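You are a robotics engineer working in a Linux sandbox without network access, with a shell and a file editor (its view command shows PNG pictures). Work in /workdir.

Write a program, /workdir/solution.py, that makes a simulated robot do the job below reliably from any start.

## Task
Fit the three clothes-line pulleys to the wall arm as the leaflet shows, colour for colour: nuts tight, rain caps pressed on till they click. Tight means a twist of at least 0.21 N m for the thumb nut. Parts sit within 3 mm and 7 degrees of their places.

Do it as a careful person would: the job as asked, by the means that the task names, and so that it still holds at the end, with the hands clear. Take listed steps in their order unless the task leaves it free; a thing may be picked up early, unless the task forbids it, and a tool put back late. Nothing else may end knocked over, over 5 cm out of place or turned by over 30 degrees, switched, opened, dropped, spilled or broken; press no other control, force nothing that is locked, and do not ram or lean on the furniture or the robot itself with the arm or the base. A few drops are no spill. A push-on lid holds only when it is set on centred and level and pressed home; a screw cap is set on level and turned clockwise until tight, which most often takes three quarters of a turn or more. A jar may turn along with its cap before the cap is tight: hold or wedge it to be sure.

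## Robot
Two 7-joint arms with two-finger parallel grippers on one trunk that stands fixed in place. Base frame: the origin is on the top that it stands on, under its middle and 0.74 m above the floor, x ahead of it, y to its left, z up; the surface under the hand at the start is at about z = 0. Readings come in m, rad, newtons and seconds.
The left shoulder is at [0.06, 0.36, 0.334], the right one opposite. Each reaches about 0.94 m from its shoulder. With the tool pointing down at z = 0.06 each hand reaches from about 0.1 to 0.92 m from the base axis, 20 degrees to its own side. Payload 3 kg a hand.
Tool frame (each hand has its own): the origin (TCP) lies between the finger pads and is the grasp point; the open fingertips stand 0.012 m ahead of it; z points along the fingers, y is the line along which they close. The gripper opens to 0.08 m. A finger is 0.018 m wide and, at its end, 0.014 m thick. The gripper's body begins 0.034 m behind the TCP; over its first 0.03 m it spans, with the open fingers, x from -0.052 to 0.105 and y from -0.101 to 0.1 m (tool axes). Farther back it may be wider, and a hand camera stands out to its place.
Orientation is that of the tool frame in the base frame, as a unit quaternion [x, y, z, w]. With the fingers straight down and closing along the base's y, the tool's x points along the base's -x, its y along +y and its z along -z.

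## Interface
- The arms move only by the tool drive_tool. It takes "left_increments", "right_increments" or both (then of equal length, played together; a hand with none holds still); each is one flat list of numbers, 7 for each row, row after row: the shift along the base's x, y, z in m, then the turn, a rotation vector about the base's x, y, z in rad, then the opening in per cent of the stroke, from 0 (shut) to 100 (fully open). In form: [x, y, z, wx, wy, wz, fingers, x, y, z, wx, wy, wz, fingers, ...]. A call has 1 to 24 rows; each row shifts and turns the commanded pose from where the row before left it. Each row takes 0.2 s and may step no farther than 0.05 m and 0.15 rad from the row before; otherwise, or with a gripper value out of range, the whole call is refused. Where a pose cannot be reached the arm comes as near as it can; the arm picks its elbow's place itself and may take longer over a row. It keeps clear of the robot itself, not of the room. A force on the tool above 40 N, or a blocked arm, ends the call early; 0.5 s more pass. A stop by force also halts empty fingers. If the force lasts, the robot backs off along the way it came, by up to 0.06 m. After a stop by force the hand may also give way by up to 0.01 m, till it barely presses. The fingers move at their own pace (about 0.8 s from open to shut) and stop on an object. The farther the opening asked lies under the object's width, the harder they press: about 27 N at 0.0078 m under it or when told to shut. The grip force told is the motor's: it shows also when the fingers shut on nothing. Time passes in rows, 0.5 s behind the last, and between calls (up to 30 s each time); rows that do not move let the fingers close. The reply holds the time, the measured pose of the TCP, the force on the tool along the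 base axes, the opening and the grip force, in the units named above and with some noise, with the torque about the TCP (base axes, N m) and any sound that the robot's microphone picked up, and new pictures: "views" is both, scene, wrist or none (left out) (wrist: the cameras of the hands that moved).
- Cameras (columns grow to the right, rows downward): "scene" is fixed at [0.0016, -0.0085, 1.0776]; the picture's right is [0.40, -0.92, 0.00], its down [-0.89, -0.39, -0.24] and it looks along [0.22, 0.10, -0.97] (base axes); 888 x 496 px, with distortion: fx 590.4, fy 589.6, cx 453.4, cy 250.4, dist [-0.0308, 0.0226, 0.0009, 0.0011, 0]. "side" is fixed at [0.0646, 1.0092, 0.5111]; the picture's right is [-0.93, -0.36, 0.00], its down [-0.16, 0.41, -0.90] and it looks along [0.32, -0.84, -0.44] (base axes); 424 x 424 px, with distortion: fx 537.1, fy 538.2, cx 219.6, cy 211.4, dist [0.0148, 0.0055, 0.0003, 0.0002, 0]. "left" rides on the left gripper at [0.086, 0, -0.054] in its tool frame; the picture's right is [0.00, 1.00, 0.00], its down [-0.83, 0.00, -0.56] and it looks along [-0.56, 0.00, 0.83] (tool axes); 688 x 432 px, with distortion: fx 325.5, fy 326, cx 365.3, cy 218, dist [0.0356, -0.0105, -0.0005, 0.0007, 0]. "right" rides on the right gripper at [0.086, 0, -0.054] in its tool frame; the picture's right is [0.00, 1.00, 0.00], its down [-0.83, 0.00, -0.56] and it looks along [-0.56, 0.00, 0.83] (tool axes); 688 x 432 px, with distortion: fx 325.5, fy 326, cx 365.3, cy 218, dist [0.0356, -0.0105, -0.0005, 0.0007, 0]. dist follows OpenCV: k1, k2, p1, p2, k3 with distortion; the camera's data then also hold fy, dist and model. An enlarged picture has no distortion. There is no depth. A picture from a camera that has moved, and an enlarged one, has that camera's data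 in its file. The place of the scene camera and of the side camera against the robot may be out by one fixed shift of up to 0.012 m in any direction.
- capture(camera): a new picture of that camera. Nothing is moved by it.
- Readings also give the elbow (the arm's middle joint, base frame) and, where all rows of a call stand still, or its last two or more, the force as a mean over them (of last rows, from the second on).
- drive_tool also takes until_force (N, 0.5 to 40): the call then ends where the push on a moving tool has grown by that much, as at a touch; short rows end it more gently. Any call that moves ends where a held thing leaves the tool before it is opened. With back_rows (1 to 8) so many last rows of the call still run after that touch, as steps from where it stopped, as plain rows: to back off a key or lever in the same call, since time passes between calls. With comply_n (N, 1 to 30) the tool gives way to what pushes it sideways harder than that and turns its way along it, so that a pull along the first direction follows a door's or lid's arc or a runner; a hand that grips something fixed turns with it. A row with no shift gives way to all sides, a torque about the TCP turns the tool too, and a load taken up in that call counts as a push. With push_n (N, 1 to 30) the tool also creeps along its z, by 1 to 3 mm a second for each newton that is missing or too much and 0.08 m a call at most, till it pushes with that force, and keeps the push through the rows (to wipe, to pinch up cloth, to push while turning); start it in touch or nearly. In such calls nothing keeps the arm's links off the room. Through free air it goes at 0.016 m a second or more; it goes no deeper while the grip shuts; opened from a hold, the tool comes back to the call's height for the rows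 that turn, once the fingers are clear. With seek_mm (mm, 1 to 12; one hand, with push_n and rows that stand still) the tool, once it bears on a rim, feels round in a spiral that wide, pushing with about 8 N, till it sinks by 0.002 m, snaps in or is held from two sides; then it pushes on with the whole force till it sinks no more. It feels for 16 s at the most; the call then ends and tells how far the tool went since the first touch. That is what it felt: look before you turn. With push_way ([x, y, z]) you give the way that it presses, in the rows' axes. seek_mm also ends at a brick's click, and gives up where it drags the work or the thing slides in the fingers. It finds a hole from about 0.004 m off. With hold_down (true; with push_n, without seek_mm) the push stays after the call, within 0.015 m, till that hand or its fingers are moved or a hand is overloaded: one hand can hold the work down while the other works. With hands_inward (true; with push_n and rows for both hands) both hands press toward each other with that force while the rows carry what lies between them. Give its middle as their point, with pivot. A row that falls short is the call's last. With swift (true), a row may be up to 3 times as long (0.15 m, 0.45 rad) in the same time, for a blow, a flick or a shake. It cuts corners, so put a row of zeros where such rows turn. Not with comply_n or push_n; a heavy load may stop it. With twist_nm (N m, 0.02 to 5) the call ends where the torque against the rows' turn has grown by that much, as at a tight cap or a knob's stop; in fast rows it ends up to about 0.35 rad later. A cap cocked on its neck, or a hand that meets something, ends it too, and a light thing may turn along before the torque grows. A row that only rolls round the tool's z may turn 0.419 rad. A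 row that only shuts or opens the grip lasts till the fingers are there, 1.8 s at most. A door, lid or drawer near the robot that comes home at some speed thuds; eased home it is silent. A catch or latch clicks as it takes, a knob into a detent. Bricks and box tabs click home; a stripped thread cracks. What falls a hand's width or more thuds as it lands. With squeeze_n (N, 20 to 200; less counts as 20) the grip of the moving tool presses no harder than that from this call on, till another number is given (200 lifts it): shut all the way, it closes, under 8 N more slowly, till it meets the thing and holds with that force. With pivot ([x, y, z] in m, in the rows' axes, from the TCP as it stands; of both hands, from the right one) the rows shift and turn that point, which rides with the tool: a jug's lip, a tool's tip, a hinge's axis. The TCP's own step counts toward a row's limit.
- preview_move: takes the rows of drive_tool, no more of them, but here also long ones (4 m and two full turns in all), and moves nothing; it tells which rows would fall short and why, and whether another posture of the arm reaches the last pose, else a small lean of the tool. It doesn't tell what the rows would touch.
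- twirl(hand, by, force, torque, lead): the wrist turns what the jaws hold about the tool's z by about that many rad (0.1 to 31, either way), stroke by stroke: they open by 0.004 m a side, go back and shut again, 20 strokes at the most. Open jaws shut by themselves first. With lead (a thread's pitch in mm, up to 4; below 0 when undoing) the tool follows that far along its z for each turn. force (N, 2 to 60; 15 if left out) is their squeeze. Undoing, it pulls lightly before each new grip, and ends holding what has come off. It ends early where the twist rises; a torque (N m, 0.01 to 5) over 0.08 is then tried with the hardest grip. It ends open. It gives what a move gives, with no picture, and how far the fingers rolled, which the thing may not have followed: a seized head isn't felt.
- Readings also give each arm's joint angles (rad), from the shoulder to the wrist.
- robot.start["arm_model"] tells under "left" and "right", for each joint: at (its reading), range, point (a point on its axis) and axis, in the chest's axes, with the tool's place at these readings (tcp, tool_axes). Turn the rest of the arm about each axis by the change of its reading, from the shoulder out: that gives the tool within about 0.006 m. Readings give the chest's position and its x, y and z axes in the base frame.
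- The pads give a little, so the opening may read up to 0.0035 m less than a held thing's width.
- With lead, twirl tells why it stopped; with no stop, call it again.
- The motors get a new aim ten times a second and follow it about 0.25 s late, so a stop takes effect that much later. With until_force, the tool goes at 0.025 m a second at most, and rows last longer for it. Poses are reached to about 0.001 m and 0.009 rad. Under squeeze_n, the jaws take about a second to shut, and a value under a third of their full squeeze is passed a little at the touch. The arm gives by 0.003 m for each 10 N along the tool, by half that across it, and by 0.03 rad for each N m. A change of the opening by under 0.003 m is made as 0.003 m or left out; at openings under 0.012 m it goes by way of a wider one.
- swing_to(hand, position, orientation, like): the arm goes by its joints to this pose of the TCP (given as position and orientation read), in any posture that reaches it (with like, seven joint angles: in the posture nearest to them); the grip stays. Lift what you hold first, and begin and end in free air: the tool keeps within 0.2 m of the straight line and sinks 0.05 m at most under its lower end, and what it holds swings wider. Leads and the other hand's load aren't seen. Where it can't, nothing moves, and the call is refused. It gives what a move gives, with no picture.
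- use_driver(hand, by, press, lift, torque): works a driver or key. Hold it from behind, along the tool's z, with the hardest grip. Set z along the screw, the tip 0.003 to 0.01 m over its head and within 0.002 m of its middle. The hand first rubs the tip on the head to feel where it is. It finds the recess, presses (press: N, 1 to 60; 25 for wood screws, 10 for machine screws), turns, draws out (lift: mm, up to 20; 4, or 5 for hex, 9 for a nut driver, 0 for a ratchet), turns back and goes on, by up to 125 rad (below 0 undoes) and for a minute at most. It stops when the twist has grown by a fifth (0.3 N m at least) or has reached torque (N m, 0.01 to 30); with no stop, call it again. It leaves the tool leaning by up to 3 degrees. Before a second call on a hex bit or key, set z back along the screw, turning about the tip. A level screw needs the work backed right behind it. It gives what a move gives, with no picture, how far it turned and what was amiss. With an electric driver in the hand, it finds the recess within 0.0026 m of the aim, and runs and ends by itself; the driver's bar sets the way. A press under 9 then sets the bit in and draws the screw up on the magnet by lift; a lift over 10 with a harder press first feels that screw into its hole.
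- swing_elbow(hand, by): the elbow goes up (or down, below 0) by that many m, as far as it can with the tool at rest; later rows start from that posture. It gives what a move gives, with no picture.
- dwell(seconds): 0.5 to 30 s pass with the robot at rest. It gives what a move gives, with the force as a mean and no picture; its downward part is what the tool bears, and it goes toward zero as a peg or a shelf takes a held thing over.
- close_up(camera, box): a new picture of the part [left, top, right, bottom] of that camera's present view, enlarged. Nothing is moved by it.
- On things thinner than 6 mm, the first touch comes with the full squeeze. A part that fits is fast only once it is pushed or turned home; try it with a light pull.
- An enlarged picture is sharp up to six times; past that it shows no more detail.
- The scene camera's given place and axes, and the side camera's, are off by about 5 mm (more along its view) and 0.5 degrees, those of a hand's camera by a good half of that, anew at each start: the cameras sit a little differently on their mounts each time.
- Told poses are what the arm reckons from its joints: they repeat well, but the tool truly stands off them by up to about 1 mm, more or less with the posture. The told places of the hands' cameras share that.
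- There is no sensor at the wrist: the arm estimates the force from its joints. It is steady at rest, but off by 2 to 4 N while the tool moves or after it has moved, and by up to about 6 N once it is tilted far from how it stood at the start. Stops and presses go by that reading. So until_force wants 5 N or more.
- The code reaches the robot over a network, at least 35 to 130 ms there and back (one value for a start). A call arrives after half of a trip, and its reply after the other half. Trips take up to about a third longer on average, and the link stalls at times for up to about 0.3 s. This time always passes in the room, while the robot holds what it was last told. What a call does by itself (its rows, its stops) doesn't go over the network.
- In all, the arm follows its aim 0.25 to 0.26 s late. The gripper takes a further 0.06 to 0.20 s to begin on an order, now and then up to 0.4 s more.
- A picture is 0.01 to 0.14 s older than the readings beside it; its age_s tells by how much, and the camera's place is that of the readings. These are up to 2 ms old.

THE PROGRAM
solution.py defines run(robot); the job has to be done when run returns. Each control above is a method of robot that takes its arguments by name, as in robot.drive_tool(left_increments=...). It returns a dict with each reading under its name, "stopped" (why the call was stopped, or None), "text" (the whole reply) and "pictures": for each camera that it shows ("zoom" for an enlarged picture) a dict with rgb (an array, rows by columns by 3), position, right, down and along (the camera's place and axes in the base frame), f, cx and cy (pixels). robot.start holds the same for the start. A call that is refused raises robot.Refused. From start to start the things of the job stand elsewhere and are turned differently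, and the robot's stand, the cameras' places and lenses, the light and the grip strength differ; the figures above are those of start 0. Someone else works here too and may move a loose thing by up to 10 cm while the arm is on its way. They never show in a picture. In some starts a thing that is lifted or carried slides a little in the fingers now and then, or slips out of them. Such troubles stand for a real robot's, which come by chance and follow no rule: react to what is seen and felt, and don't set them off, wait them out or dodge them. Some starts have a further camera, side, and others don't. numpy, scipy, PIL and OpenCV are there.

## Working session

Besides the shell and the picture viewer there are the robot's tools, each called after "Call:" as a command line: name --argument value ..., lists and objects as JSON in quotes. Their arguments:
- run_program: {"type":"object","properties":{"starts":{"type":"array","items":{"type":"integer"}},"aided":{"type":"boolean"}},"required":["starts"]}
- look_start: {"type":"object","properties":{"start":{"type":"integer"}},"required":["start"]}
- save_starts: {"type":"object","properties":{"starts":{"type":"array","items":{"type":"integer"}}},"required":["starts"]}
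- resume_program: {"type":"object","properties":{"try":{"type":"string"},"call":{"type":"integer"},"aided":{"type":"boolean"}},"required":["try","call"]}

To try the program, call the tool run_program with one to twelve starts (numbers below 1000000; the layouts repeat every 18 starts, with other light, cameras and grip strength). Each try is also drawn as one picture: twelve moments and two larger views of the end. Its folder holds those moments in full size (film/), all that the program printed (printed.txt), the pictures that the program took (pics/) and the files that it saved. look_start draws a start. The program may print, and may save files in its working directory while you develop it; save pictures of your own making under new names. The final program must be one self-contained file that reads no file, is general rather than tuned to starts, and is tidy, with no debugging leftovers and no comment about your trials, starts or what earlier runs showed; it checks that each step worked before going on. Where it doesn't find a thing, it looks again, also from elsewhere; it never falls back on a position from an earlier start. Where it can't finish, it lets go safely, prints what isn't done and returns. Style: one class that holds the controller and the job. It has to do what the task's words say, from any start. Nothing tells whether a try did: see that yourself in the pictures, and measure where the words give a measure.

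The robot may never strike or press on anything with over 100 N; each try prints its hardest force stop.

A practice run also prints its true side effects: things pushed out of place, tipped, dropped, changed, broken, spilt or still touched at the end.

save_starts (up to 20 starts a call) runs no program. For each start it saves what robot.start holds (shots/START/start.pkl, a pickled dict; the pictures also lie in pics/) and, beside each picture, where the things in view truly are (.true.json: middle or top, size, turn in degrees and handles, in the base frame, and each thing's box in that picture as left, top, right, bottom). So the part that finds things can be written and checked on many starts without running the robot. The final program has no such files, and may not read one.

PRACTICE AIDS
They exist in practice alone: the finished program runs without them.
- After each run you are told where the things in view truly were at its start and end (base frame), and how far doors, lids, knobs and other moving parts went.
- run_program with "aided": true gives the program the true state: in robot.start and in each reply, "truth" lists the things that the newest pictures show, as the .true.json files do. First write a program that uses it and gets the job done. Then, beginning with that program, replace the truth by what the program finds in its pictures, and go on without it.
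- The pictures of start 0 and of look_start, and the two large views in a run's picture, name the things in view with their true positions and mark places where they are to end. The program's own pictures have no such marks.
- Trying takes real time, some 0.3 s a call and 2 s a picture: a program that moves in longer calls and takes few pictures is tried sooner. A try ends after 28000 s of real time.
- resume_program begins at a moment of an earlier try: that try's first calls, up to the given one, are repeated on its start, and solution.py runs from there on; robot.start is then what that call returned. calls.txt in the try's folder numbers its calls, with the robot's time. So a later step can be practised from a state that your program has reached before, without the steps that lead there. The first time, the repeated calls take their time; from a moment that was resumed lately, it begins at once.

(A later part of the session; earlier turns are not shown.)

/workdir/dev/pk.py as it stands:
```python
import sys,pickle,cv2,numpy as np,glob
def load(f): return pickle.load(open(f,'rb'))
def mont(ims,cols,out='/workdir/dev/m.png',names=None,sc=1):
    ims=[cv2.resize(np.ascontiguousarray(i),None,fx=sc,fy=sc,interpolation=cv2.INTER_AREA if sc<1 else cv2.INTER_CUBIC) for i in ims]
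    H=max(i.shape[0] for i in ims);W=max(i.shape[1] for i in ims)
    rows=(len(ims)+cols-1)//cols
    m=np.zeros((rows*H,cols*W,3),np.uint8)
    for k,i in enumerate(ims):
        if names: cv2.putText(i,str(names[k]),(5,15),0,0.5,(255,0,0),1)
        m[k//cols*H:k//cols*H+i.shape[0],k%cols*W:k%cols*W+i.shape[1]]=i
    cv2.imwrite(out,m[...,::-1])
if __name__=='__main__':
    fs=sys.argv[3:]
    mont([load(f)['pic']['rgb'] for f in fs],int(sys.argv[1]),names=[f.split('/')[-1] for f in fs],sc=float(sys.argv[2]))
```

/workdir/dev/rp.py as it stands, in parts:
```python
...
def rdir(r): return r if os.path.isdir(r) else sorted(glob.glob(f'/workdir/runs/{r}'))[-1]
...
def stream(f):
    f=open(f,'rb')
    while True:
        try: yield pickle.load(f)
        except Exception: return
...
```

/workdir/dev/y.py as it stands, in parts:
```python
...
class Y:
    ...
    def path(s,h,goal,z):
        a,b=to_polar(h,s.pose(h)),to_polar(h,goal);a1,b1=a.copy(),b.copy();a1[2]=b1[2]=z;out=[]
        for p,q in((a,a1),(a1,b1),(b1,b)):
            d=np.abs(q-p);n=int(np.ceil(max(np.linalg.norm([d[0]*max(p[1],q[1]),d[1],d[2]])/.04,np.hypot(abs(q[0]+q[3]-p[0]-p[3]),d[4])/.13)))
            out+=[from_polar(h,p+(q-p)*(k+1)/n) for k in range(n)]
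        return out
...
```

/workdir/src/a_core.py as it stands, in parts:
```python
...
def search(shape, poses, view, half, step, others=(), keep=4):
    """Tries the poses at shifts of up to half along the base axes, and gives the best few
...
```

```bash
cd /workdir; sed -n 930,960p runs/027_start37/log.txt | cut -c1-230; echo ....; sed -n 205,220p runs/027_start37/log.txt | cut -c1-230; echo ....; sed -n 606,622p runs/027_start37/log.txt | cut -c1-230; echo; echo 41; tail -22 runs/027_start41/log.txt | cut -c1-230
```

```text
< choose plan(right rain cap None stud 1 polar [ 27. 302.  19.  48.  10.])
> pick (plan(right rain cap None stud 1 polar [ 27. 302.  19.  48.  10.])) [3625/81]
   #538 t973 r n20 d[ -12.6 -454.8  -56.1] w0.46 g35  -> [ 329.8 -224.5   59.1] F [-0.5, 0.2, 1.9] Tz 0.09 gap 28.0 0.0  
   #539 close_up [258, 195, 463, 323] P113 
     locate pick [ 330.3 -225.4    3.9    0.     0.   -15. ] share 0.96 L127
   #540 t974 r n2 d[  0.3  -0.8 -15. ] w0.00 g35  -> [ 331.2 -225.2   43.9] F [0.2, 0.7, 1.3] Tz 0.11 gap 28.0 0.0  
   #541 t976 r n8 d[  0.   0. -25.] w0.00 g35 {'until_force': 8} -> [ 330.5 -224.9   19.3] F [0.7, -0.7, 1.5] Tz 0.09 gap 28.0 0.1  
   #542 t977 r n2 d[0. 0. 0.] w0.00 g0 {'squeeze_n': 30} -> [ 330.5 -224.9   19.3] F [0.7, -0.6, 1.7] Tz 0.08 gap 15.0 24.2  
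> put (plan(right rain cap None stud 1 polar [ 27. 302.  19.  48.  10.])) [3645/81]
> line_up (right, rain cap, 1, [  -2.     0.    14.8 -122.   122.   -10.7]) [3645/81]
   #543 t982 r n19 d[ 10.7 356.2  82.3] w-0.28 g0  -> [341.3 131.3 101.2] F [1.1, 0.5, 3.4] Tz 0.15 gap 15.0 24.0  
   #544 close_up [163, 126, 557, 373] P114 
> measure_held (., right, rain cap, [  -2.     0.    14.8 -122.   122.   -10.7]) [3660/81]
     locate measure_held [342.  131.1  84.2  -1.1   0.3 -31.1] share 0.65 L128
     locate measure_held [342.  131.1  84.2  -1.2   0.4 -31.1] share 0.65 L129
< measure_held [  -3.6    0.1   16.5 -122.7  122.7   -9.4]
   #545 capture  P115 
     locate measure_arm [341.7 130.9  -0.9  -0.   -0.  -91. ] share 0.35 L130
> let_go (right) [3664/83]
   #546 t984 r n2 d[0. 0. 0.] w0.00 g31  -> [341.4 131.1 101.1] F [1.1, 0.6, 3.4] Tz 0.14 gap 25.0 0.0  
   #547 t986 r n2 d[ 0.   0.  13.8] w0.00 g31  -> [341.4 131.1 115. ] F [0.7, 0.7, 1.2] Tz -0.12 gap 25.0 0.1  
> scan (right, 0.3300, -0.2246) [3673/83]
   #548 t989 r n15 d[  29.9 -356.   187.1] w-1.03 g100  -> [ 371.4 -224.7  302.2] F [-0.7, 1.3, 1.4] Tz -0.01 gap 80.0 0.1  
   #549 close_up [214, 57, 517, 247] P116 
   #550 close_up [214, 179, 517, 369] P117 
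  loose [('cap', '', 238, -222, 4, 0)]
> choose (rain cap, (1, 2)) [3690/87]
   #551 preview every row is in reach
< choose plan(right rain cap None stud 1 polar [ 38. 227.  20.  37.  35.])
> pick (plan(right rain cap None stud 1 polar [ 38. 227.  20.  37.  35.])) [3696/88]
   #552 t998 r n15 d[-132.2    4.8 -241.6] w1.31 g35  -> [ 238.8 -219.4   60.5] F [1.5, 1.1, 3.9] Tz 0.19 gap 27.8 0.1  
....
> make_fast (pulley, 2, True) [610/31]
> height_on_stud (left, pulley, 2) [610/31]
   #103 t185 l n2 d[0. 0. 0.] w0.00 g100  -> [338.1  36.4 114.9] F [0.0, -0.4, 0.0] Tz 0.12 gap 80.0 0.0  
   #104 close_up [177, 147, 562, 389] P38 
   #105 capture  P39 
     locate measure_arm [338.6 138.1  -0.4   0.    0.  -91. ] share 0.66 L39
     locate height_on_stud [337.6  38.8  33.9   0.3  -0.  -91. ] share 0.75 L40
< height_on_stud 0.0343
> press (pulley, 2, 35) [618/32]
   #106 t188 l n5 d[-1.6  1.9  0. ] w0.28 g30  -> [336.6  38.6 115.5] F [-0.7, 0.2, 0.0] Tz 0.11 gap 24.0 0.2  
   #107 t191 l n19 d[  0.   0. -69.] w0.00 g30 {'until_force': 6} -> [336.7  38.   63.4] F [-0.8, 0.0, 0.4] Tz 0.05 gap 24.0 0.1 stopped in row 15 (left hand): the force on the tool changed by as much as was asked; the commanded p
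   #108 t197 l n24 d[  0.1   0.1 -19. ] w0.00 g30 {'until_force': 35} -> [337.2  37.   50.1] F [-2.6, 2.7, 14.1] Tz 0.28 gap 24.0 0.2  
   #109 t199 l n9 d[ 0.   0.  -6.4] w0.00 g30 {'until_force': 35} -> [337.   37.2  48.2] F [-0.5, 1.7, 1.4] Tz 0.24 gap 24.0 0.1 stopped in row 7 (left hand): the force on the tool passed its limit at 59 N (the readings are from a
   #110 t200 l n5 d[ 0.   0.  66.8] w0.00 g30  -> [337.   37.1 114.6] F [0.1, 1.0, -0.2] Tz -0.06 gap 24.0 0.0  
< press False
> height_on_stud (left, pulley, 2) [696/32]
....
   #320 t603 r n14 d[  0.    0.  -25.8] w0.00 g0 {'until_force': 9} -> [340.2 134.5  80.9] F [-0.5, 1.2, 2.6] Tz -0.02 gap 29.3 23.9 stopped in row 6 (right hand): the force on the tool changed by as much as was asked; the command
> line_up (right, thumb nut, 1, [  -0.2    0.1   14.9  127.5 -126.8    0.1]) [2132/56]
   #321 t605 r n5 d[ 0.1 -1.  20.3] w0.01 g0  -> [340.7 132.2 100.8] F [0.8, -0.6, 0.3] Tz -0.06 gap 29.3 24.3  
   #322 close_up [147, 112, 578, 383] P87 
> measure_held (., right, thumb nut, [  -0.2    0.1   14.9  127.5 -126.8    0.1]) [2137/56]
     locate measure_held [341.1 131.9  85.5   0.2   0.   -1.7] share 0.71 L95
     locate measure_held [341.1 132.   85.5   0.3   0.   -1.8] share 0.71 L96
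< measure_held [  -0.4    0.1   14.9 -127.6  126.6   -0.5]
   #323 capture  P88 
     locate measure_arm [340.3 133.8  -1.1   0.    0.  -91.1] share 0.55 L97
< line_up ([  -0.4    0.1   14.9 -127.6  126.6   -0.5], [ 340.4  133.5   13.8  125.7 -128.6    0.5])
   #324 t607 r n2 d[  0.1   1.2 -15.1] w-0.01 g0  -> [341.1 133.3  85.6] F [-0.4, 1.3, 0.4] Tz -0.03 gap 29.3 24.2  
   #325 t609 r n14 d[  0.    0.  -25.8] w0.00 g0 {'until_force': 9} -> [340.9 133.6  81.8] F [0.3, 0.6, 1.1] Tz -0.02 gap 29.3 24.3 stopped in row 4 (right hand): the force on the tool passed its limit at 40 N (the readings are fr
> line_up (right, thumb nut, 1, [  -0.4    0.1   14.9 -127.6  126.6   -0.5]) [2148/57]
   #326 t610 r n5 d[-0.5 -0.1 19.4] w0.01 g0  -> [340.5 133.1 101.4] F [2.8, -0.2, 1.4] Tz -0.08 gap 29.3 24.5  
   #327 close_up [145, 110, 580, 383] P89 
> measure_held (., right, thumb nut, [  -0.4    0.1   14.9 -127.6  126.6   -0.5]) [2153/57]

41
     locate measure_held [285.6 160.1  84.7  -0.3  -0.2  -0.3] share 0.73 L100
< measure_held [  -3.5   -0.1   15.4 -122.2  121.8  -10.5]
   #325 capture  P92 
     locate measure_arm [285.7 160.4  -1.2  -0.   -0.  -90. ] share 0.43 L101
< line_up ([  -3.5   -0.1   15.4 -122.2  121.8  -10.5], [ 285.6  159.6   14.6  121.9 -122.1   10.5])
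   #326 t580 r n2 d[ -0.3  -1.  -14.3] w-0.00 g0  -> [285.1 159.2  86.8] F [-0.9, 1.3, 2.6] Tz 0.32 gap 29.3 28.4  
   #327 t583 r n14 d[  0.    0.  -25.8] w0.00 g0 {'until_force': 9} -> [285.5 159.3  63.2] F [-2.0, 2.2, 2.0] Tz 0.43 gap 29.3 28.4 stopped in row 14 (right hand): the force on the tool changed by as much as was asked; the command
> let_go (right) [2048/69]
   #328 t584 r n2 d[0. 0. 0.] w0.00 g49  -> [285.5 159.3  63.1] F [-2.2, 1.9, 1.4] Tz 0.43 gap 39.1 0.1  
   #329 t586 r n4 d[ 0.   0.  51.8] w0.00 g49  -> [285.1 158.7 115.3] F [-1.0, 1.0, 1.1] Tz -0.08 gap 39.1 0.1  
< put False
> make_fast (thumb nut, 1, False) [2052/69]
> height_on_stud (right, thumb nut, 1) [2052/69]
   #330 t587 r n2 d[0. 0. 0.] w0.00 g100  -> [285.1 158.8 115.2] F [-1.0, 0.8, 1.0] Tz -0.09 gap 80.0 0.0  
   #331 close_up [194, 140, 532, 352] P93 
   #332 capture  P94 
     locate measure_arm [285.5 158.9  -1.1  -0.   -0.  -90.1] share 0.30 L102
> let_go (right) [2055/69]
   #333 t589 r n2 d[0. 0. 0.] w0.00 g100  -> [285.1 158.8 115.2] F [-1.0, 0.9, 1.1] Tz -0.09 gap 80.0 0.0  
   #334 t590 r n2 d[0. 0. 0.] w0.00 g100  -> [285.1 158.8 115.2] F [-1.1, 0.6, 1.3] Tz -0.1 gap 80.0 0.0  
   #335 t595 r n24 d[ 185.3 -608.4  177.9] w-1.71 g100  -> [ 470.6 -449.4  293.4] F [-0.7, -0.3, -0.6] Tz -0.09 gap 80.0 0.2  
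   #336 t597 r n6 d[-68.5 -97.9  37.1] w-0.36 g100  -> [ 402.  -546.7  330.2] F [-0.5, -0.6, 0.1] Tz 0.03 gap 80.0 0.0  
```

```bash
cd /workdir; python3 dev/rp.py 027_start41 L101 L102 027_start37 L130
```

```text
(no output)
```

View /workdir/dev/m.png

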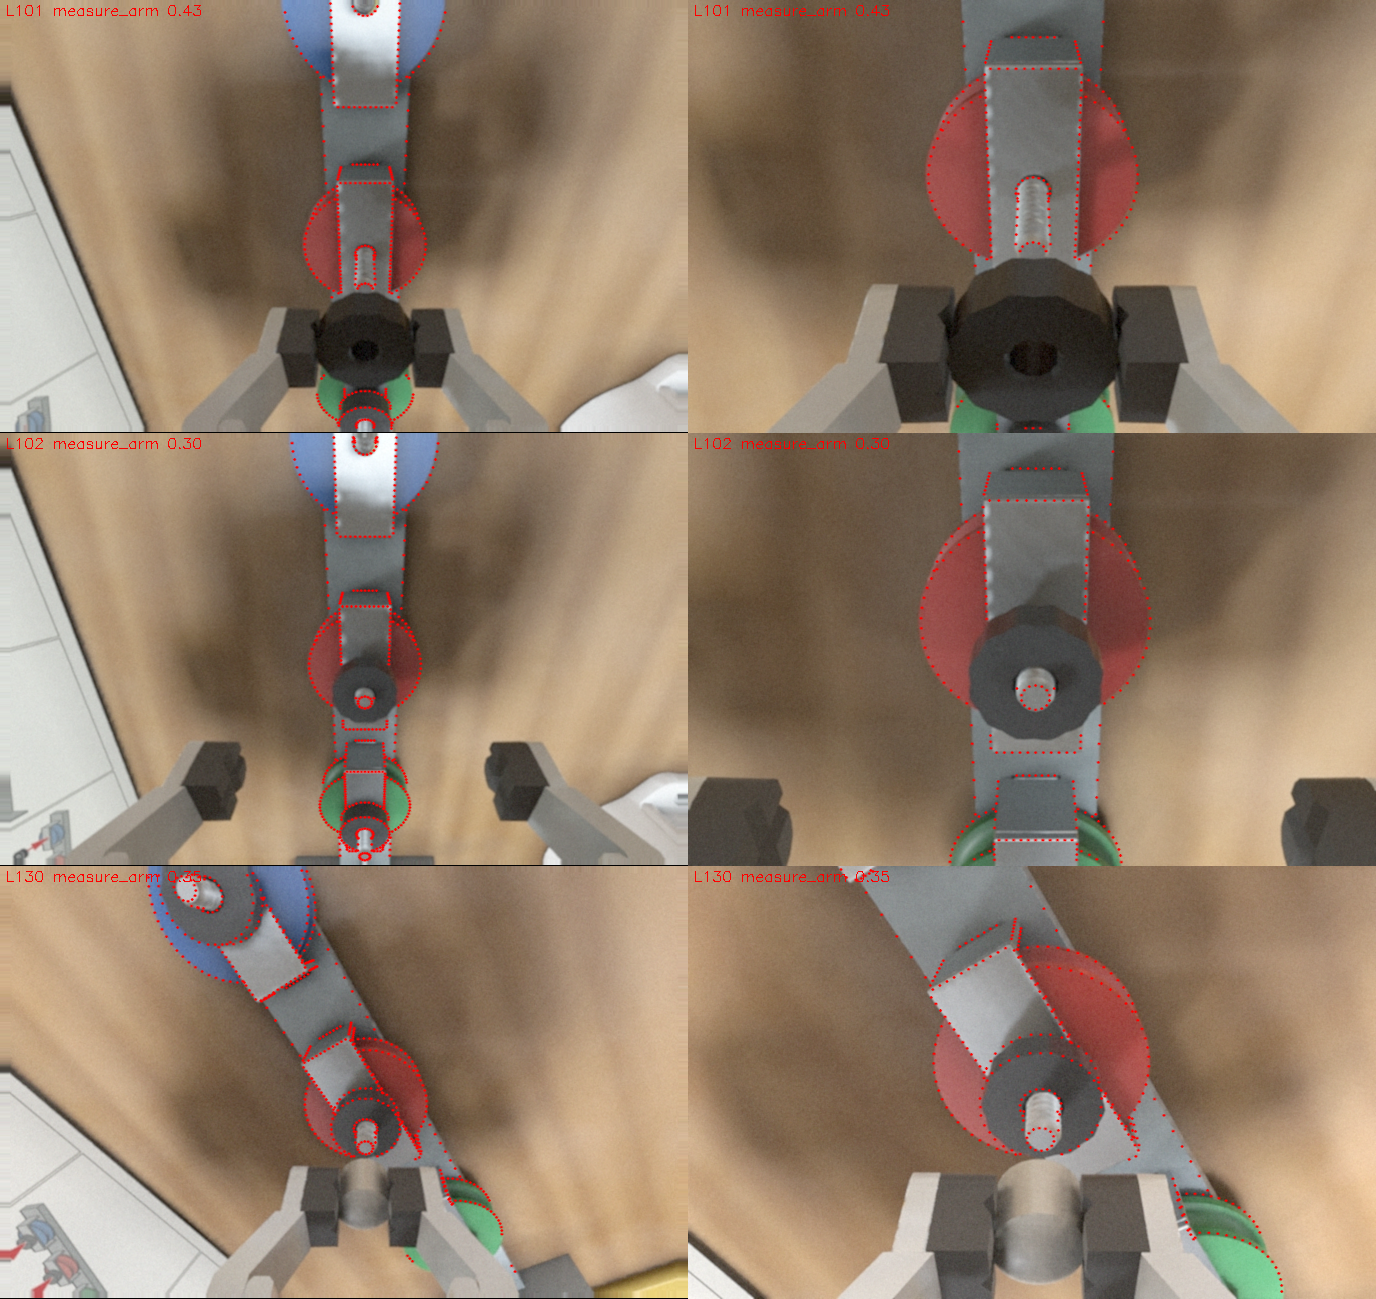

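```bash
cd /workdir; awk '/^> do_step \(line guard/{f=1} f' runs/027_start43/log.txt | grep -v -E "measure_held|^> |close_up|capture" | cut -c1-215 | head -75
```

```text
   #168 preview every row is in reach
< choose plan(right line guard None stud 0 polar [ 39. 415.  34.  50.  -0.])
   #169 t322 r n12 d[  98.2 -245.5  -40.5] w-0.03 g100  -> [382.9 -99.5  74.3] F [-0.5, 2.7, 2.3] Tz 0.15 gap 79.8 0.1  
     locate pick [ 374.  -111.6    3.4   -0.    -0.    -0. ] share 0.14 L59
   #171 t324 r n2 d[0. 0. 0.] w0.00 g100  -> [382.9 -99.5  74.5] F [-0.6, 2.7, 2.3] Tz 0.14 gap 79.8 0.0  
   #172 t325 r n4 d[ 0.   0.  40.5] w0.00 g100  -> [383.4 -99.4 115.6] F [-1.5, 0.2, -0.7] Tz -0.02 gap 79.8 0.0  
   #173 t328 r n15 d[ 41.1   0.  187.1] w-1.55 g100  -> [424.9 -99.4 302.7] F [-1.3, 1.4, 0.2] Tz -0.01 gap 79.8 0.0  
  loose [('guard', '', 186, -96, 4, 0), ('nut', '', 191, -156, 4, 0), ('cap', '', 190, -210, 4, 0), ('guard', '', 285, -98, 4, 0), ('nut', '', 375, -160, 4, 0), ('nut', '', 283, -158, 4, 0), ('cap', '', 282, -212, 4
   #176 preview every row is in reach
< choose plan(right line guard None stud 0 polar [ 49. 345.  34.  39.  -0.])
   #177 t336 r n17 d[-140.3    2.2 -227.6] w1.55 g100  -> [284.1 -97.5  75.1] F [-0.9, 1.6, 2.3] Tz 0.11 gap 79.8 0.2  
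     locate pick [284.7 -98.2   2.7   0.    0.   -1.4] share 0.64 L62
   #179 t337 r n2 d[ -0.3   0.1 -15. ] w-0.00 g100  -> [283.5 -97.4  59.6] F [-1.5, 2.2, 2.7] Tz 0.09 gap 79.8 0.1  
   #180 t339 r n8 d[  0.   0. -25.] w0.00 g100 {'until_force': 8} -> [284.  -97.4  35. ] F [-1.3, 0.5, 2.4] Tz 0.25 gap 79.8 0.0  
   #181 t341 r n2 d[0. 0. 0.] w0.00 g0 {'squeeze_n': 30} -> [284.  -97.3  35. ] F [-1.3, 0.6, 2.5] Tz 0.25 gap 69.7 25.0  
   #182 t345 r n18 d[  0.6 342.7  82.3] w-1.55 g0  -> [284.7 245.6 116.8] F [-1.3, 0.6, 0.5] Tz 0.18 gap 69.7 25.3  
     locate measure_arm [286.2 144.6  -1.6   0.   -0.  -90.2] share 0.50 L65
< line_up ([   0.6    0.    31.1 -127.1  127.1   -0.2], [ 287.3  244.5   29.4   -0.3 -179.7   -0.1])
   #185 t347 r n2 d[  2.    0.  -15.1] w-0.00 g0  -> [287.  245.4 101.5] F [-2.1, 1.7, 0.9] Tz 0.19 gap 69.7 24.8  
   #186 t353 r n24 d[  0.    0.  -47.1] w0.00 g0 {'until_force': 9} -> [286.4 245.4  54.5] F [-1.0, 2.9, 1.8] Tz 0.06 gap 69.7 24.5  
   #187 t355 r n10 d[  0.    0.  -17.7] w0.00 g0 {'until_force': 9} -> [286.8 245.4  43.8] F [-1.8, 2.1, 1.5] Tz 0.12 gap 69.7 24.4 stopped in row 8 (right hand): the force on the tool changed by as much as was aske
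   #188 t356 r n5 d[ 0.5 -0.9 73.6] w0.00 g0  -> [287.  244.6 117.8] F [-1.7, 2.2, 0.0] Tz 0.1 gap 69.7 24.3  
     locate measure_arm [286.4 144.6  -1.7   0.   -0.  -90. ] share 0.52 L68
< line_up ([   0.7    0.    31.  -127.6  126.6   -0.2], [ 287.2  244.6   29.2    0.6 -179.7   -0.1])
   #191 t358 r n2 d[  1.1   0.1 -15.9] w0.01 g0  -> [288.4 244.7 102.9] F [-1.4, 2.7, 1.2] Tz 0.1 gap 69.7 24.7  
   #192 t363 r n24 d[  0.    0.  -47.1] w0.00 g0 {'until_force': 9} -> [287.4 244.7  68.7] F [-1.3, 2.1, 0.3] Tz 0.23 gap 69.7 24.4 stopped in row 21 (right hand): the force on the tool changed by as much as was ask
   #193 t364 r n4 d[-0.2 -0.1 48.6] w0.00 g0  -> [287.6 245.  118.7] F [-1.2, -0.8, 0.1] Tz 0.06 gap 69.7 24.7  
     locate measure_arm [286.  144.5  -1.5   0.    0.  -89.9] share 0.54 L71
< line_up ([   0.7    0.    30.9 -127.4  127.    -0.2], [ 286.6  244.6   29.2    0.5 -179.8    0. ])
   #196 t366 r n2 d[ -1.8  -0.1 -15.8] w-0.00 g0  -> [286.1 244.8 102.4] F [-1.4, 2.9, 1.5] Tz 0.21 gap 69.7 24.6  
   #197 t372 r n24 d[  0.    0.  -47.1] w0.00 g0 {'until_force': 9} -> [286.1 244.7  55.6] F [-1.4, 2.0, -0.1] Tz 0.1 gap 69.7 24.8  
   #198 t374 r n10 d[  0.    0.  -17.7] w0.00 g0 {'until_force': 9} -> [286.  245.   39.6] F [-2.2, 0.4, 4.2] Tz 0.02 gap 69.7 24.6  
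   #199 t376 r n2 d[0. 0. 0.] w0.00 g100  -> [286.  245.1  39.6] F [-2.2, 1.4, 0.9] Tz 0.02 gap 79.8 0.1  
   #200 t377 r n5 d[ 0.   0.  78.3] w0.00 g100  -> [285.7 244.4 116.2] F [-1.3, 2.4, 0.2] Tz 0.01 gap 79.8 0.0  
< put False
   #201 t378 r n2 d[0. 0. 0.] w0.00 g100  -> [285.6 244.4 116. ] F [-1.4, 2.3, 0.3] Tz 0.01 gap 79.8 0.1  
     locate measure_arm [286.  144.6  -1.5   0.    0.  -89.9] share 0.54 L72
     locate height_on_stud [286.1 244.9   7.4   0.7  -0.6 -89.7] share 0.83 L73
< height_on_stud 0.0088
< make_fast True
   #204 preview every row is in reach
< choose plan(right line guard None stud 1 polar [ 65. 294.  34.  24.  20.])
   #205 t383 r n17 d[ -99.5 -339.2  -40.7] w1.54 g100  -> [186.1 -94.3  75.3] F [-1.1, 1.2, 1.7] Tz 0.13 gap 79.8 0.1  
     locate pick [185.3 -96.5   3.1   0.    0.   -1.4] share 0.63 L74
   #207 t385 r n2 d[ -0.6  -0.6 -15. ] w-0.00 g100  -> [185.7 -95.   60.2] F [-1.0, 0.0, 2.4] Tz 0.05 gap 79.8 0.0  
   #208 t387 r n8 d[  0.   0. -25.] w0.00 g100 {'until_force': 8} -> [186.1 -95.6  34.8] F [0.1, 0.4, 2.3] Tz 0.14 gap 79.8 0.0  
   #209 t389 r n2 d[0. 0. 0.] w0.00 g0 {'squeeze_n': 30} -> [186.  -95.6  34.8] F [0.1, 0.4, 2.3] Tz 0.13 gap 69.7 24.4  
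   #210 t393 r n18 d[101.9 239.9  82.3] w-1.55 g0  -> [288.  144.5 117.7] F [-1.3, 1.4, 1.1] Tz 0.04 gap 69.7 24.7  
     locate measure_arm [285.3 144.8  -1.1   0.   -0.  -89.8] share 0.48 L77
< line_up ([ -10.3    0.1   29.8 -116.2  117.3  -20.6], [ 285.6  145.    30.3   -0.5 -160.4    0.6])
   #213 t395 r n2 d[ -1.6   0.4 -14. ] w-0.01 g0  -> [286.3 144.9 103.7] F [-1.8, 1.5, 1.3] Tz -0.08 gap 69.7 24.7  
   #214 t400 r n24 d[  0.    0.  -47.1] w0.00 g0 {'until_force': 9} -> [285.7 144.9  57. ] F [-1.7, 1.2, 0.9] Tz 0.1 gap 69.7 24.8  
   #215 t403 r n10 d[  0.    0.  -17.7] w0.00 g0 {'until_force': 9} -> [285.8 145.2  39.9] F [-1.9, -0.7, 5.4] Tz -0.04 gap 69.7 24.5  
   #216 t404 r n2 d[0.  0.  1.6] w0.00 g0  -> [285.7 144.8  40.5] F [-1.2, 0.5, 1.2] Tz -0.04 gap 69.7 24.4  
   #217 t405 r n2 d[0. 0. 0.] w0.00 g100  -> [285.7 144.8  40.5] F [-1.2, 0.5, 1.9] Tz -0.04 gap 79.8 0.0  
   #218 t407 r n5 d[ 0.   0.  75.6] w0.00 g100  -> [285.9 145.3 115.5] F [-2.3, 1.4, -0.5] Tz -0.02 gap 79.8 0.0  
< put False
   #219 t408 r n2 d[0. 0. 0.] w0.00 g100  -> [285.9 145.3 115.3] F [-2.3, 1.5, -0.4] Tz 0.02 gap 79.8 0.1  
     locate measure_arm [285.2 144.8  -1.1   0.   -0.  -89.9] share 0.45 L78
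     locate height_on_stud [285.6 144.9   7.1   0.8  -0.6 -90.1] share 0.86 L79
< height_on_stud 0.0082
< make_fast True
   #222 preview every row is in reach
< choose plan(right line guard None stud 2 polar [ 36. 387.  34.  54.  -0.])
   #223 t413 r n17 d[  86.5 -276.9  -40.5] w1.58 g100  -> [ 372.7 -131.5   75.7] F [-1.6, 0.4, 1.7] Tz 0.09 gap 79.8 0.1  
     locate pick [ 377.2 -139.7    2.6    0.     0.    -0.1] share 0.27 L80
   #225 t414 r n2 d[0. 0. 0.] w0.00 g100  -> [ 372.7 -131.5   75.9] F [-1.6, 0.4, 1.7] Tz 0.07 gap 79.8 0.1  
   #226 t415 r n4 d[ 0.   0.  40.5] w0.00 g100  -> [ 372.5 -131.8  115.5] F [-0.4, 1.8, -0.9] Tz 0.1 gap 79.8 0.2  
   #227 t419 r n15 d[ 41.1   0.  187.1] w-1.57 g100  -> [ 414.2 -131.8  303. ] F [-3.2, 1.6, -0.5] Tz 0.02 gap 79.8 0.1  
  loose [('nut', '', 191, -156, 4, 0), ('cap', '', 190, -210, 4, 0), ('nut', '', 283, -158, 4, 0), ('cap', '', 282, -212, 4, 0), ('nut', '', 376, -160, 4, 0), ('cap', '', 374, -214, 4, 0)]
   #230 t425 r n14 d[ -10.9 -415.1   27.9] w-0.50 g100  -> [ 402.5 -547.   331.3] F [0.3, 2.6, 1.1] Tz 0.0 gap 79.8 0.1  
   #231 t428 l n9 d[ -41.2 -217.   -27.9] w-0.50 g100  -> [360.7 330.8 302.1] F [2.5, 1.9, 0.8] Tz 0.05 gap 79.6 0.1  
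  loose [('nut', '', 191, -156, 4, 0), ('cap', '', 190, -210, 4, 0), ('nut', '', 283, -158, 4, 0), ('cap', '', 282, -212, 4, 0), ('nut', '', 376, -160, 4, 0), ('cap', '', 374, -214, 4, 0)]
   #234 t432 l n8 d[   0. -210.    0.] w0.00 g100  -> [359.9 120.9 302.4] F [2.1, 1.6, 2.8] Tz 0.24 gap 79.6 0.1  
  loose [('nut', '', 191, -156, 4, 0), ('cap', '', 190, -210, 4, 0), ('nut', '', 283, -158, 4, 0), ('cap', '', 282, -212, 4, 0), ('nut', '', 376, -160, 4, 0), ('cap', '', 374, -214, 4, 0)]
```

```bash
cd /workdir; grep -n -E "measure_arm|^< choose|passed its" runs/027_start45/log.txt | cut -c1-130 | tail -32; python3 - <<'E'
import sys;sys.path.insert(0,'/workdir/dev')
from rp import *
last=None
for n,name,kw,d in stream(rdir('027_start45')+'/rec.pkl'):
    for t in d.get('truth') or []:
        if t['name']=='wall arm':
            c=np.r_[np.array(t['centre'][:2])*1000,t['yaw']]
            if last is None or abs(c-last).max()>1.5: print(n,c);last=c
E
```

```text
146:     locate measure_arm [335.7 145.2  -0.3  -0.    0.  -89.9] share 0.74 L30
161:     locate measure_arm [335.7 145.1  -0.3   0.    0.  -89.9] share 0.70 L31
168:< choose plan(left pulley blue stud 2 polar [ 29. 308.  19.  16.  10.])
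185:     locate measure_arm [335.9 145.1  -0.5   0.   -0.  -90. ] share 0.51 L36
199:     locate measure_arm [335.9 145.   -0.8   0.    0.  -89.9] share 0.76 L37
205:< choose plan(left pulley green stud 0 polar [ 23. 395.  20.  22.  20.])
220:< choose plan(left pulley green stud 0 polar [ 20. 302.  20.  -5.  20.])
237:     locate measure_arm [336.2 145.   -1.1   0.   -0.  -89.8] share 0.53 L45
251:     locate measure_arm [336.5 144.8  -1.1   0.    0.  -89.7] share 0.73 L46
257:< choose plan(left pulley red stud 1 polar [ 38. 228.  20.   7.  35.])
274:     locate measure_arm [336.  145.1   0.1  -0.   -0.  -89.7] share 0.54 L51
288:     locate measure_arm [335.6 145.4  -1.2  -0.    0.  -90.7] share 0.38 L52
296:< choose plan(right line guard None stud 0 polar [ 36. 452.  34.  60.  -0.])
313:     locate measure_arm [335.5 144.1  -0.9  -0.   -0.  -89.8] share 0.46 L57
327:     locate measure_arm [335.4 144.4  -0.8  -0.   -0.  -89.8] share 0.51 L58
333:< choose plan(right line guard None stud 1 polar [ 43. 370.  34.  52.  -0.])
350:     locate measure_arm [335.1 144.5  -0.8  -0.   -0.  -89.6] share 0.49 L63
364:     locate measure_arm [335.  144.3  -1.   -0.   -0.  -89.6] share 0.48 L64
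370:< choose plan(right line guard None stud 2 polar [ 55. 299.  34.  40.  20.])
387:     locate measure_arm [334.7 144.3  -1.1  -0.   -0.  -89.7] share 0.52 L69
402:     locate measure_arm [334.6 144.4  -0.8  -0.   -0.  -89.8] share 0.50 L70
409:< choose plan(right thumb nut None stud 0 polar [ 29. 419.  18.   6.  -0.])
426:     locate measure_arm [335.1 144.7  -1.8  -0.   -0.  -90. ] share 0.45 L75
439:     locate measure_arm [335.1 143.3  -1.3   0.   -0.  -89.9] share 0.40 L76
499:     locate measure_arm [334.  139.1  -0.5   0.   -0.  -90.6] share 0.39 L78
505:< choose plan(right thumb nut None stud 1 polar [ 35. 336.  18.  -0.  -0.])
522:     locate measure_arm [333.9 140.9  -0.4  -0.    0.  -90.6] share 0.46 L83
534:     locate measure_arm [333.7 141.   -0.8  -0.   -0.  -90.6] share 0.33 L86
545:< choose plan(right thumb nut None stud 1 polar [ 45. 262.  20. -11.  20.])
562:     locate measure_arm [333.5 140.3   0.2   0.    0.  -90.5] share 0.45 L92
575:     locate measure_arm [333.6 140.   -0.    0.   -0.  -90.5] share 0.36 L93
764:     locate measure_arm [333.7 138.8  -0.3   0.   -0.  -90.8] share 0.46 L95
0 [335. 170. -90.]
216 [335. 167. -90.]
303 [334. 164. -91.]
495 [ 351.  153. -101.]
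497 [ 334.  212. -108.]
```

```bash
cd /workdir; python3 - <<'E'
import sys;sys.path.insert(0,'/workdir/dev')
from rp import *
last={}
for n,name,kw,d in stream(rdir('027_start43')+'/rec.pkl'):
    if n in (0,166,167,170,174,175,224,228):
      for t in d.get('truth') or []:
        if t['name'].startswith('line guard') and t['centre'][0]>0.33: print(n,{k:v for k,v in t.items() if k!='box'})
E
grep -n "passed its" runs/027_start43/log.txt | cut -c1-200; python3 dev/rp.py 027_start43 L59 L80
```

```text
0 {'name': 'line guard', 'centre': [0.384, -0.101, 0.02], 'size': [0.07, 0.024, 0.032], 'yaw': -1.0, 'tilt': 0, 'foot_top_z': [0.004, 0.036]}
166 {'name': 'line guard', 'centre': [0.384, -0.101, 0.02], 'size': [0.07, 0.024, 0.032], 'yaw': -1.0, 'tilt': 0, 'foot_top_z': [0.004, 0.036]}
167 {'name': 'line guard', 'centre': [0.384, -0.101, 0.02], 'size': [0.07, 0.024, 0.032], 'yaw': -1.0, 'tilt': 0, 'foot_top_z': [0.004, 0.036]}
170 {'name': 'line guard', 'centre': [0.373, -0.134, 0.016], 'size': [0.07, 0.024, 0.032], 'yaw': 0.0, 'tilt': 90, 'foot_top_z': [0.004, 0.028]}
174 {'name': 'line guard', 'centre': [0.373, -0.134, 0.016], 'size': [0.07, 0.024, 0.032], 'yaw': 0.0, 'tilt': 90, 'foot_top_z': [0.004, 0.028]}
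175 {'name': 'line guard', 'centre': [0.373, -0.134, 0.016], 'size': [0.07, 0.024, 0.032], 'yaw': 0.0, 'tilt': 90, 'foot_top_z': [0.004, 0.028]}
224 {'name': 'line guard', 'centre': [0.373, -0.134, 0.016], 'size': [0.07, 0.024, 0.032], 'yaw': 0.0, 'tilt': 90, 'foot_top_z': [0.004, 0.028]}
228 {'name': 'line guard', 'centre': [0.373, -0.134, 0.016], 'size': [0.07, 0.024, 0.032], 'yaw': 0.0, 'tilt': 90, 'foot_top_z': [0.004, 0.028]}
323:   #163 t314 r n7 d[ 0.   0.1 -4.8] w-0.20 g30 {'until_force': 35} -> [286.  145.   48.3] F [-0.2, 0.6, 3.0] Tz 0.06 gap 24.1 0.1 stopped in row 6 (right hand): the force on the tool passed its li
```

View /workdir/dev/m.png

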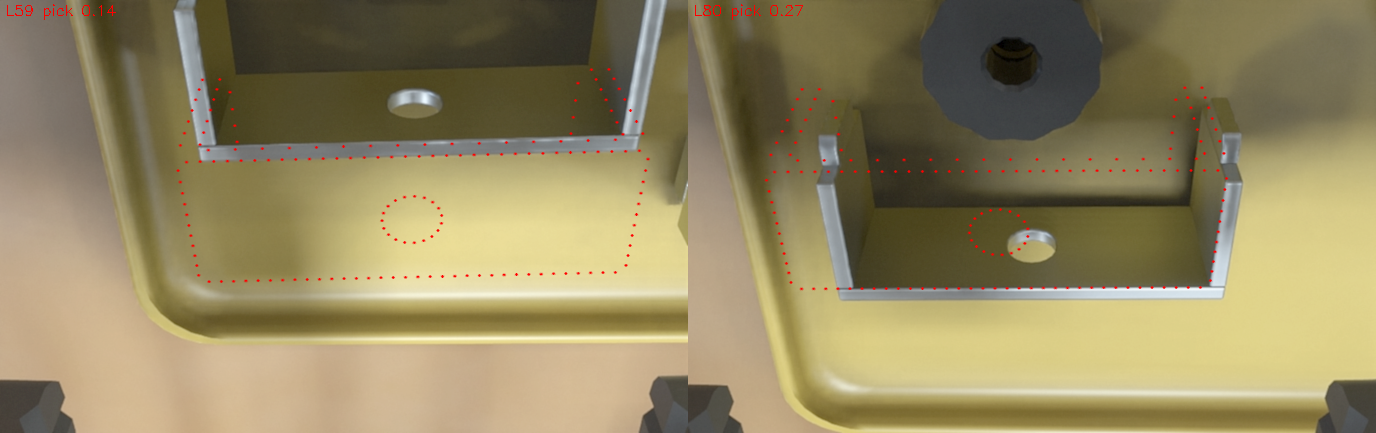

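```bash
cd /workdir; cat > dev/puts.py <<'E'
"""summary of every put in runs: lean, slide in the fingers, attempts"""
import sys,re,glob,numpy as np,collections
num=r'-?\d+\.?\d*'
S=collections.defaultdict(list)
for d in sorted(glob.glob('/workdir/runs/%s_start*'%sys.argv[1])):
    txt=open(d+'/log.txt').read()
    for blk in re.split(r'\n> put ',txt)[1:]:
        head=blk.split('\n')[0]
        m=re.search(r'plan\((\w+) (.*?) (\w+) stud (\d) polar \[(.*?)\]',head);lean=float(m[5].split()[-1])
        body=re.split(r'\n> let_go|\n< put',blk)[0]
        h0=np.float64(re.findall(num,re.search(r'> line_up .*?\[(.*?)\]',body)[1]))
        hs=[np.float64(re.findall(num,x)) for x in re.findall(r'< measure_held \[(.*?)\]',body)]
        n=body.count('> line_up')
        F=re.findall(r"until_force.*?F \[(.*?)\]",body)
        sh=[float(x) for x in re.findall(r'measure_arm.*share (\S+)',body)]
        hos=re.search(r'< height_on_stud (\S+)',blk)
        S[m[2]].append((d[-2:],m[1][0],m[4],lean,n,(hs[0]-h0)[[0,2]] if hs else None,min(sh) if sh else 0,float(hos[1])*1000 if hos else 0))
for k,v in S.items():
    print(k,len(v),'retries:',[(a[0],a[1],a[2],int(a[3]),a[4]) for a in v if a[4]>1])
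    for L in sorted({a[3] for a in v}):
        D=np.array([a[5] for a in v if a[3]==L and a[5] is not None]);print('   lean',L,len(D),'dx,dz median',np.median(D,0).round(1),'max',np.abs(D-np.median(D,0)).max(0).round(1))
    print('   arm share min/median',min(a[6] for a in v),np.median([a[6] for a in v]),' first height',np.percentile([a[7] for a in v if a[7]],[0,10,50,90,100]).round(1))
E
python3 dev/puts.py 027
```

```text
axle bush 36 retries: []
   lean -30.0 2 dx,dz median [-0.5  1. ] max [0.1 0.3]
   lean -15.0 1 dx,dz median [-1.1  0.6] max [0. 0.]
   lean -0.0 1 dx,dz median [-0.2  1.2] max [0. 0.]
   lean 30.0 20 dx,dz median [-0.7  0.6] max [1.1 1.4]
   lean 35.0 4 dx,dz median [-0.1  0.2] max [0.7 1.4]
   lean 40.0 4 dx,dz median [-1.  -0.3] max [ 4.2 14.2]
   lean 50.0 4 dx,dz median [-0.4  0.2] max [2.7 1.5]
   arm share min/median 0.58 0.67  first height [11.8 12.  13.3 15.  16.8]
pulley 34 retries: [('50', 'l', '1', 40, 5)]
numpy/_core/fromnumeric.py:3860: RuntimeWarning: Mean of empty slice.
  return _methods._mean(a, axis=axis, dtype=dtype,
numpy/_core/_methods.py:144: RuntimeWarning: invalid value encountered in scalar divide
  ret = ret.dtype.type(ret / rcount)
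Traceback (most recent call last):
  File "/workdir/dev/puts.py", line 21, in <module>
    D=np.array([a[5] for a in v if a[3]==L and a[5] is not None]);print('   lean',L,len(D),'dx,dz median',np.median(D,0).round(1),'max',np.abs(D-np.median(D,0)).max(0).round(1))
                                                                                                                                        ~~~~~~~~~~~~~~~~~~~~~~~~~~~~^^^
ValueError: zero-size array to reduction operation maximum which has no identity
```

```bash
cd /workdir; sed -i 's/for L in sorted({a\[3\] for a in v}):/for L in sorted({a[3] for a in v if a[5] is not None}):/' dev/puts.py; python3 dev/puts.py 027 | tail -n +10; grep -l "" runs/027_start*/log.txt | while read f; do grep -H -E "^< measure_held \[ *-(5|6|7|8|9|1.|2.)" $f | awk -v f=$f '{print}' >/dev/null; done; grep -A12 -E "^> put \(plan\(left axle bush.* 40\.\]" runs/027_start*/log.txt | grep -E "line_up \(left|< measure_held" | cut -c1-140
```

```text
pulley 34 retries: [('50', 'l', '1', 40, 5)]
   lean 10.0 4 dx,dz median [-0.7  0.4] max [0.5 0.5]
   lean 20.0 11 dx,dz median [-0.4  0.7] max [1.3 0.9]
   lean 30.0 8 dx,dz median [-1.2  0.5] max [1.8 0.8]
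   lean 35.0 2 dx,dz median [-0.9  0.4] max [0.1 0.1]
   lean 40.0 3 dx,dz median [-0.6  0.7] max [1.1 0.8]
   lean 45.0 2 dx,dz median [-0.5  0.2] max [0.5 0.2]
   arm share min/median 0 0.585  first height [18.5 27.8 31.9 34.6 35.8]
line guard 26 retries: [('43', 'r', '0', 0, 3), ('46', 'r', '0', 0, 2)]
   lean -0.0 15 dx,dz median [-1.2  0.7] max [1.8 4.7]
   lean 10.0 5 dx,dz median [-0.8  0.8] max [1.1 0.7]
   lean 20.0 4 dx,dz median [-1.3  0.7] max [0.3 0.6]
   lean 30.0 1 dx,dz median [-1.6  0.7] max [0. 0.]
   lean 40.0 1 dx,dz median [-0.7  0.9] max [0. 0.]
   arm share min/median 0.39 0.48  first height [7.8 8.2 8.8 9.3 9.4]
thumb nut 23 retries: [('37', 'r', '1', 0, 4), ('37', 'r', '2', 20, 2), ('38', 'r', '0', 0, 3), ('38', 'r', '1', 0, 2), ('40', 'r', '1', 20, 3), ('40', 'r', '2', 40, 3), ('45', 'r', '1', 0, 2), ('46', 'r', '0', 0, 3), ('47', 'r', '1', 20, 3)]
   lean -0.0 12 dx,dz median [-0.6  0.9] max [1.  0.7]
   lean 10.0 1 dx,dz median [-1.5  0.6] max [0. 0.]
   lean 20.0 6 dx,dz median [-0.2  0.8] max [0.8 1.2]
   lean 30.0 1 dx,dz median [-0.3  0.6] max [0. 0.]
   lean 35.0 1 dx,dz median [0.2 1.1] max [0. 0.]
   lean 40.0 1 dx,dz median [0.6 0.8] max [0. 0.]
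   lean 45.0 1 dx,dz median [-1.3  0.1] max [0. 0.]
   arm share min/median 0.33 0.47  first height [47.2 47.5 48.4 49.  61.3]
rain cap 18 retries: [('46', 'r', '0', 0, 3), ('46', 'r', '2', 50, 3)]
   lean -0.0 7 dx,dz median [-0.5  0.8] max [1.  0.6]
   lean 10.0 2 dx,dz median [-1.   0.9] max [0.6 0.8]
   lean 30.0 3 dx,dz median [-0.2  0. ] max [0.4 0.4]
   lean 35.0 3 dx,dz median [-0.3 -0.5] max [0.1 0.1]
   lean 45.0 2 dx,dz median [-0.1  0.1] max [0.  0.1]
   lean 50.0 1 dx,dz median [ 0.6 -0.1] max [0. 0.]
   arm share min/median 0.35 0.46  first height [60.  60.2 61.2 61.6 62.1]
runs/027_start36/log.txt-> line_up (left, axle bush, 2, [ -12.5   -0.    18.4 -104.1  104.1  -37.9]) [360/26]
runs/027_start36/log.txt-< measure_held [-17.7  -0.1   3.9 -79.6  79.6 -62. ]
runs/027_start40/log.txt-> line_up (left, axle bush, 2, [ -12.5   -0.    18.4 -104.1  104.1  -37.9]) [359/27]
runs/027_start40/log.txt-< measure_held [ -13.1   -0.1   18.  -103.9  103.8  -38. ]
runs/027_start41/log.txt-> line_up (left, axle bush, 2, [ -12.5   -0.    18.4 -104.1  104.1  -37.9]) [442/37]
runs/027_start41/log.txt-< measure_held [ -13.5   -0.1   18.1 -104.1  104.   -37.7]
runs/027_start45/log.txt-> line_up (left, axle bush, 2, [ -12.5   -0.    18.4 -104.1  104.1  -37.9]) [344/26]
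runs/027_start45/log.txt-< measure_held [ -13.5    0.1   18.5 -103.9  104.2  -38.5]
```

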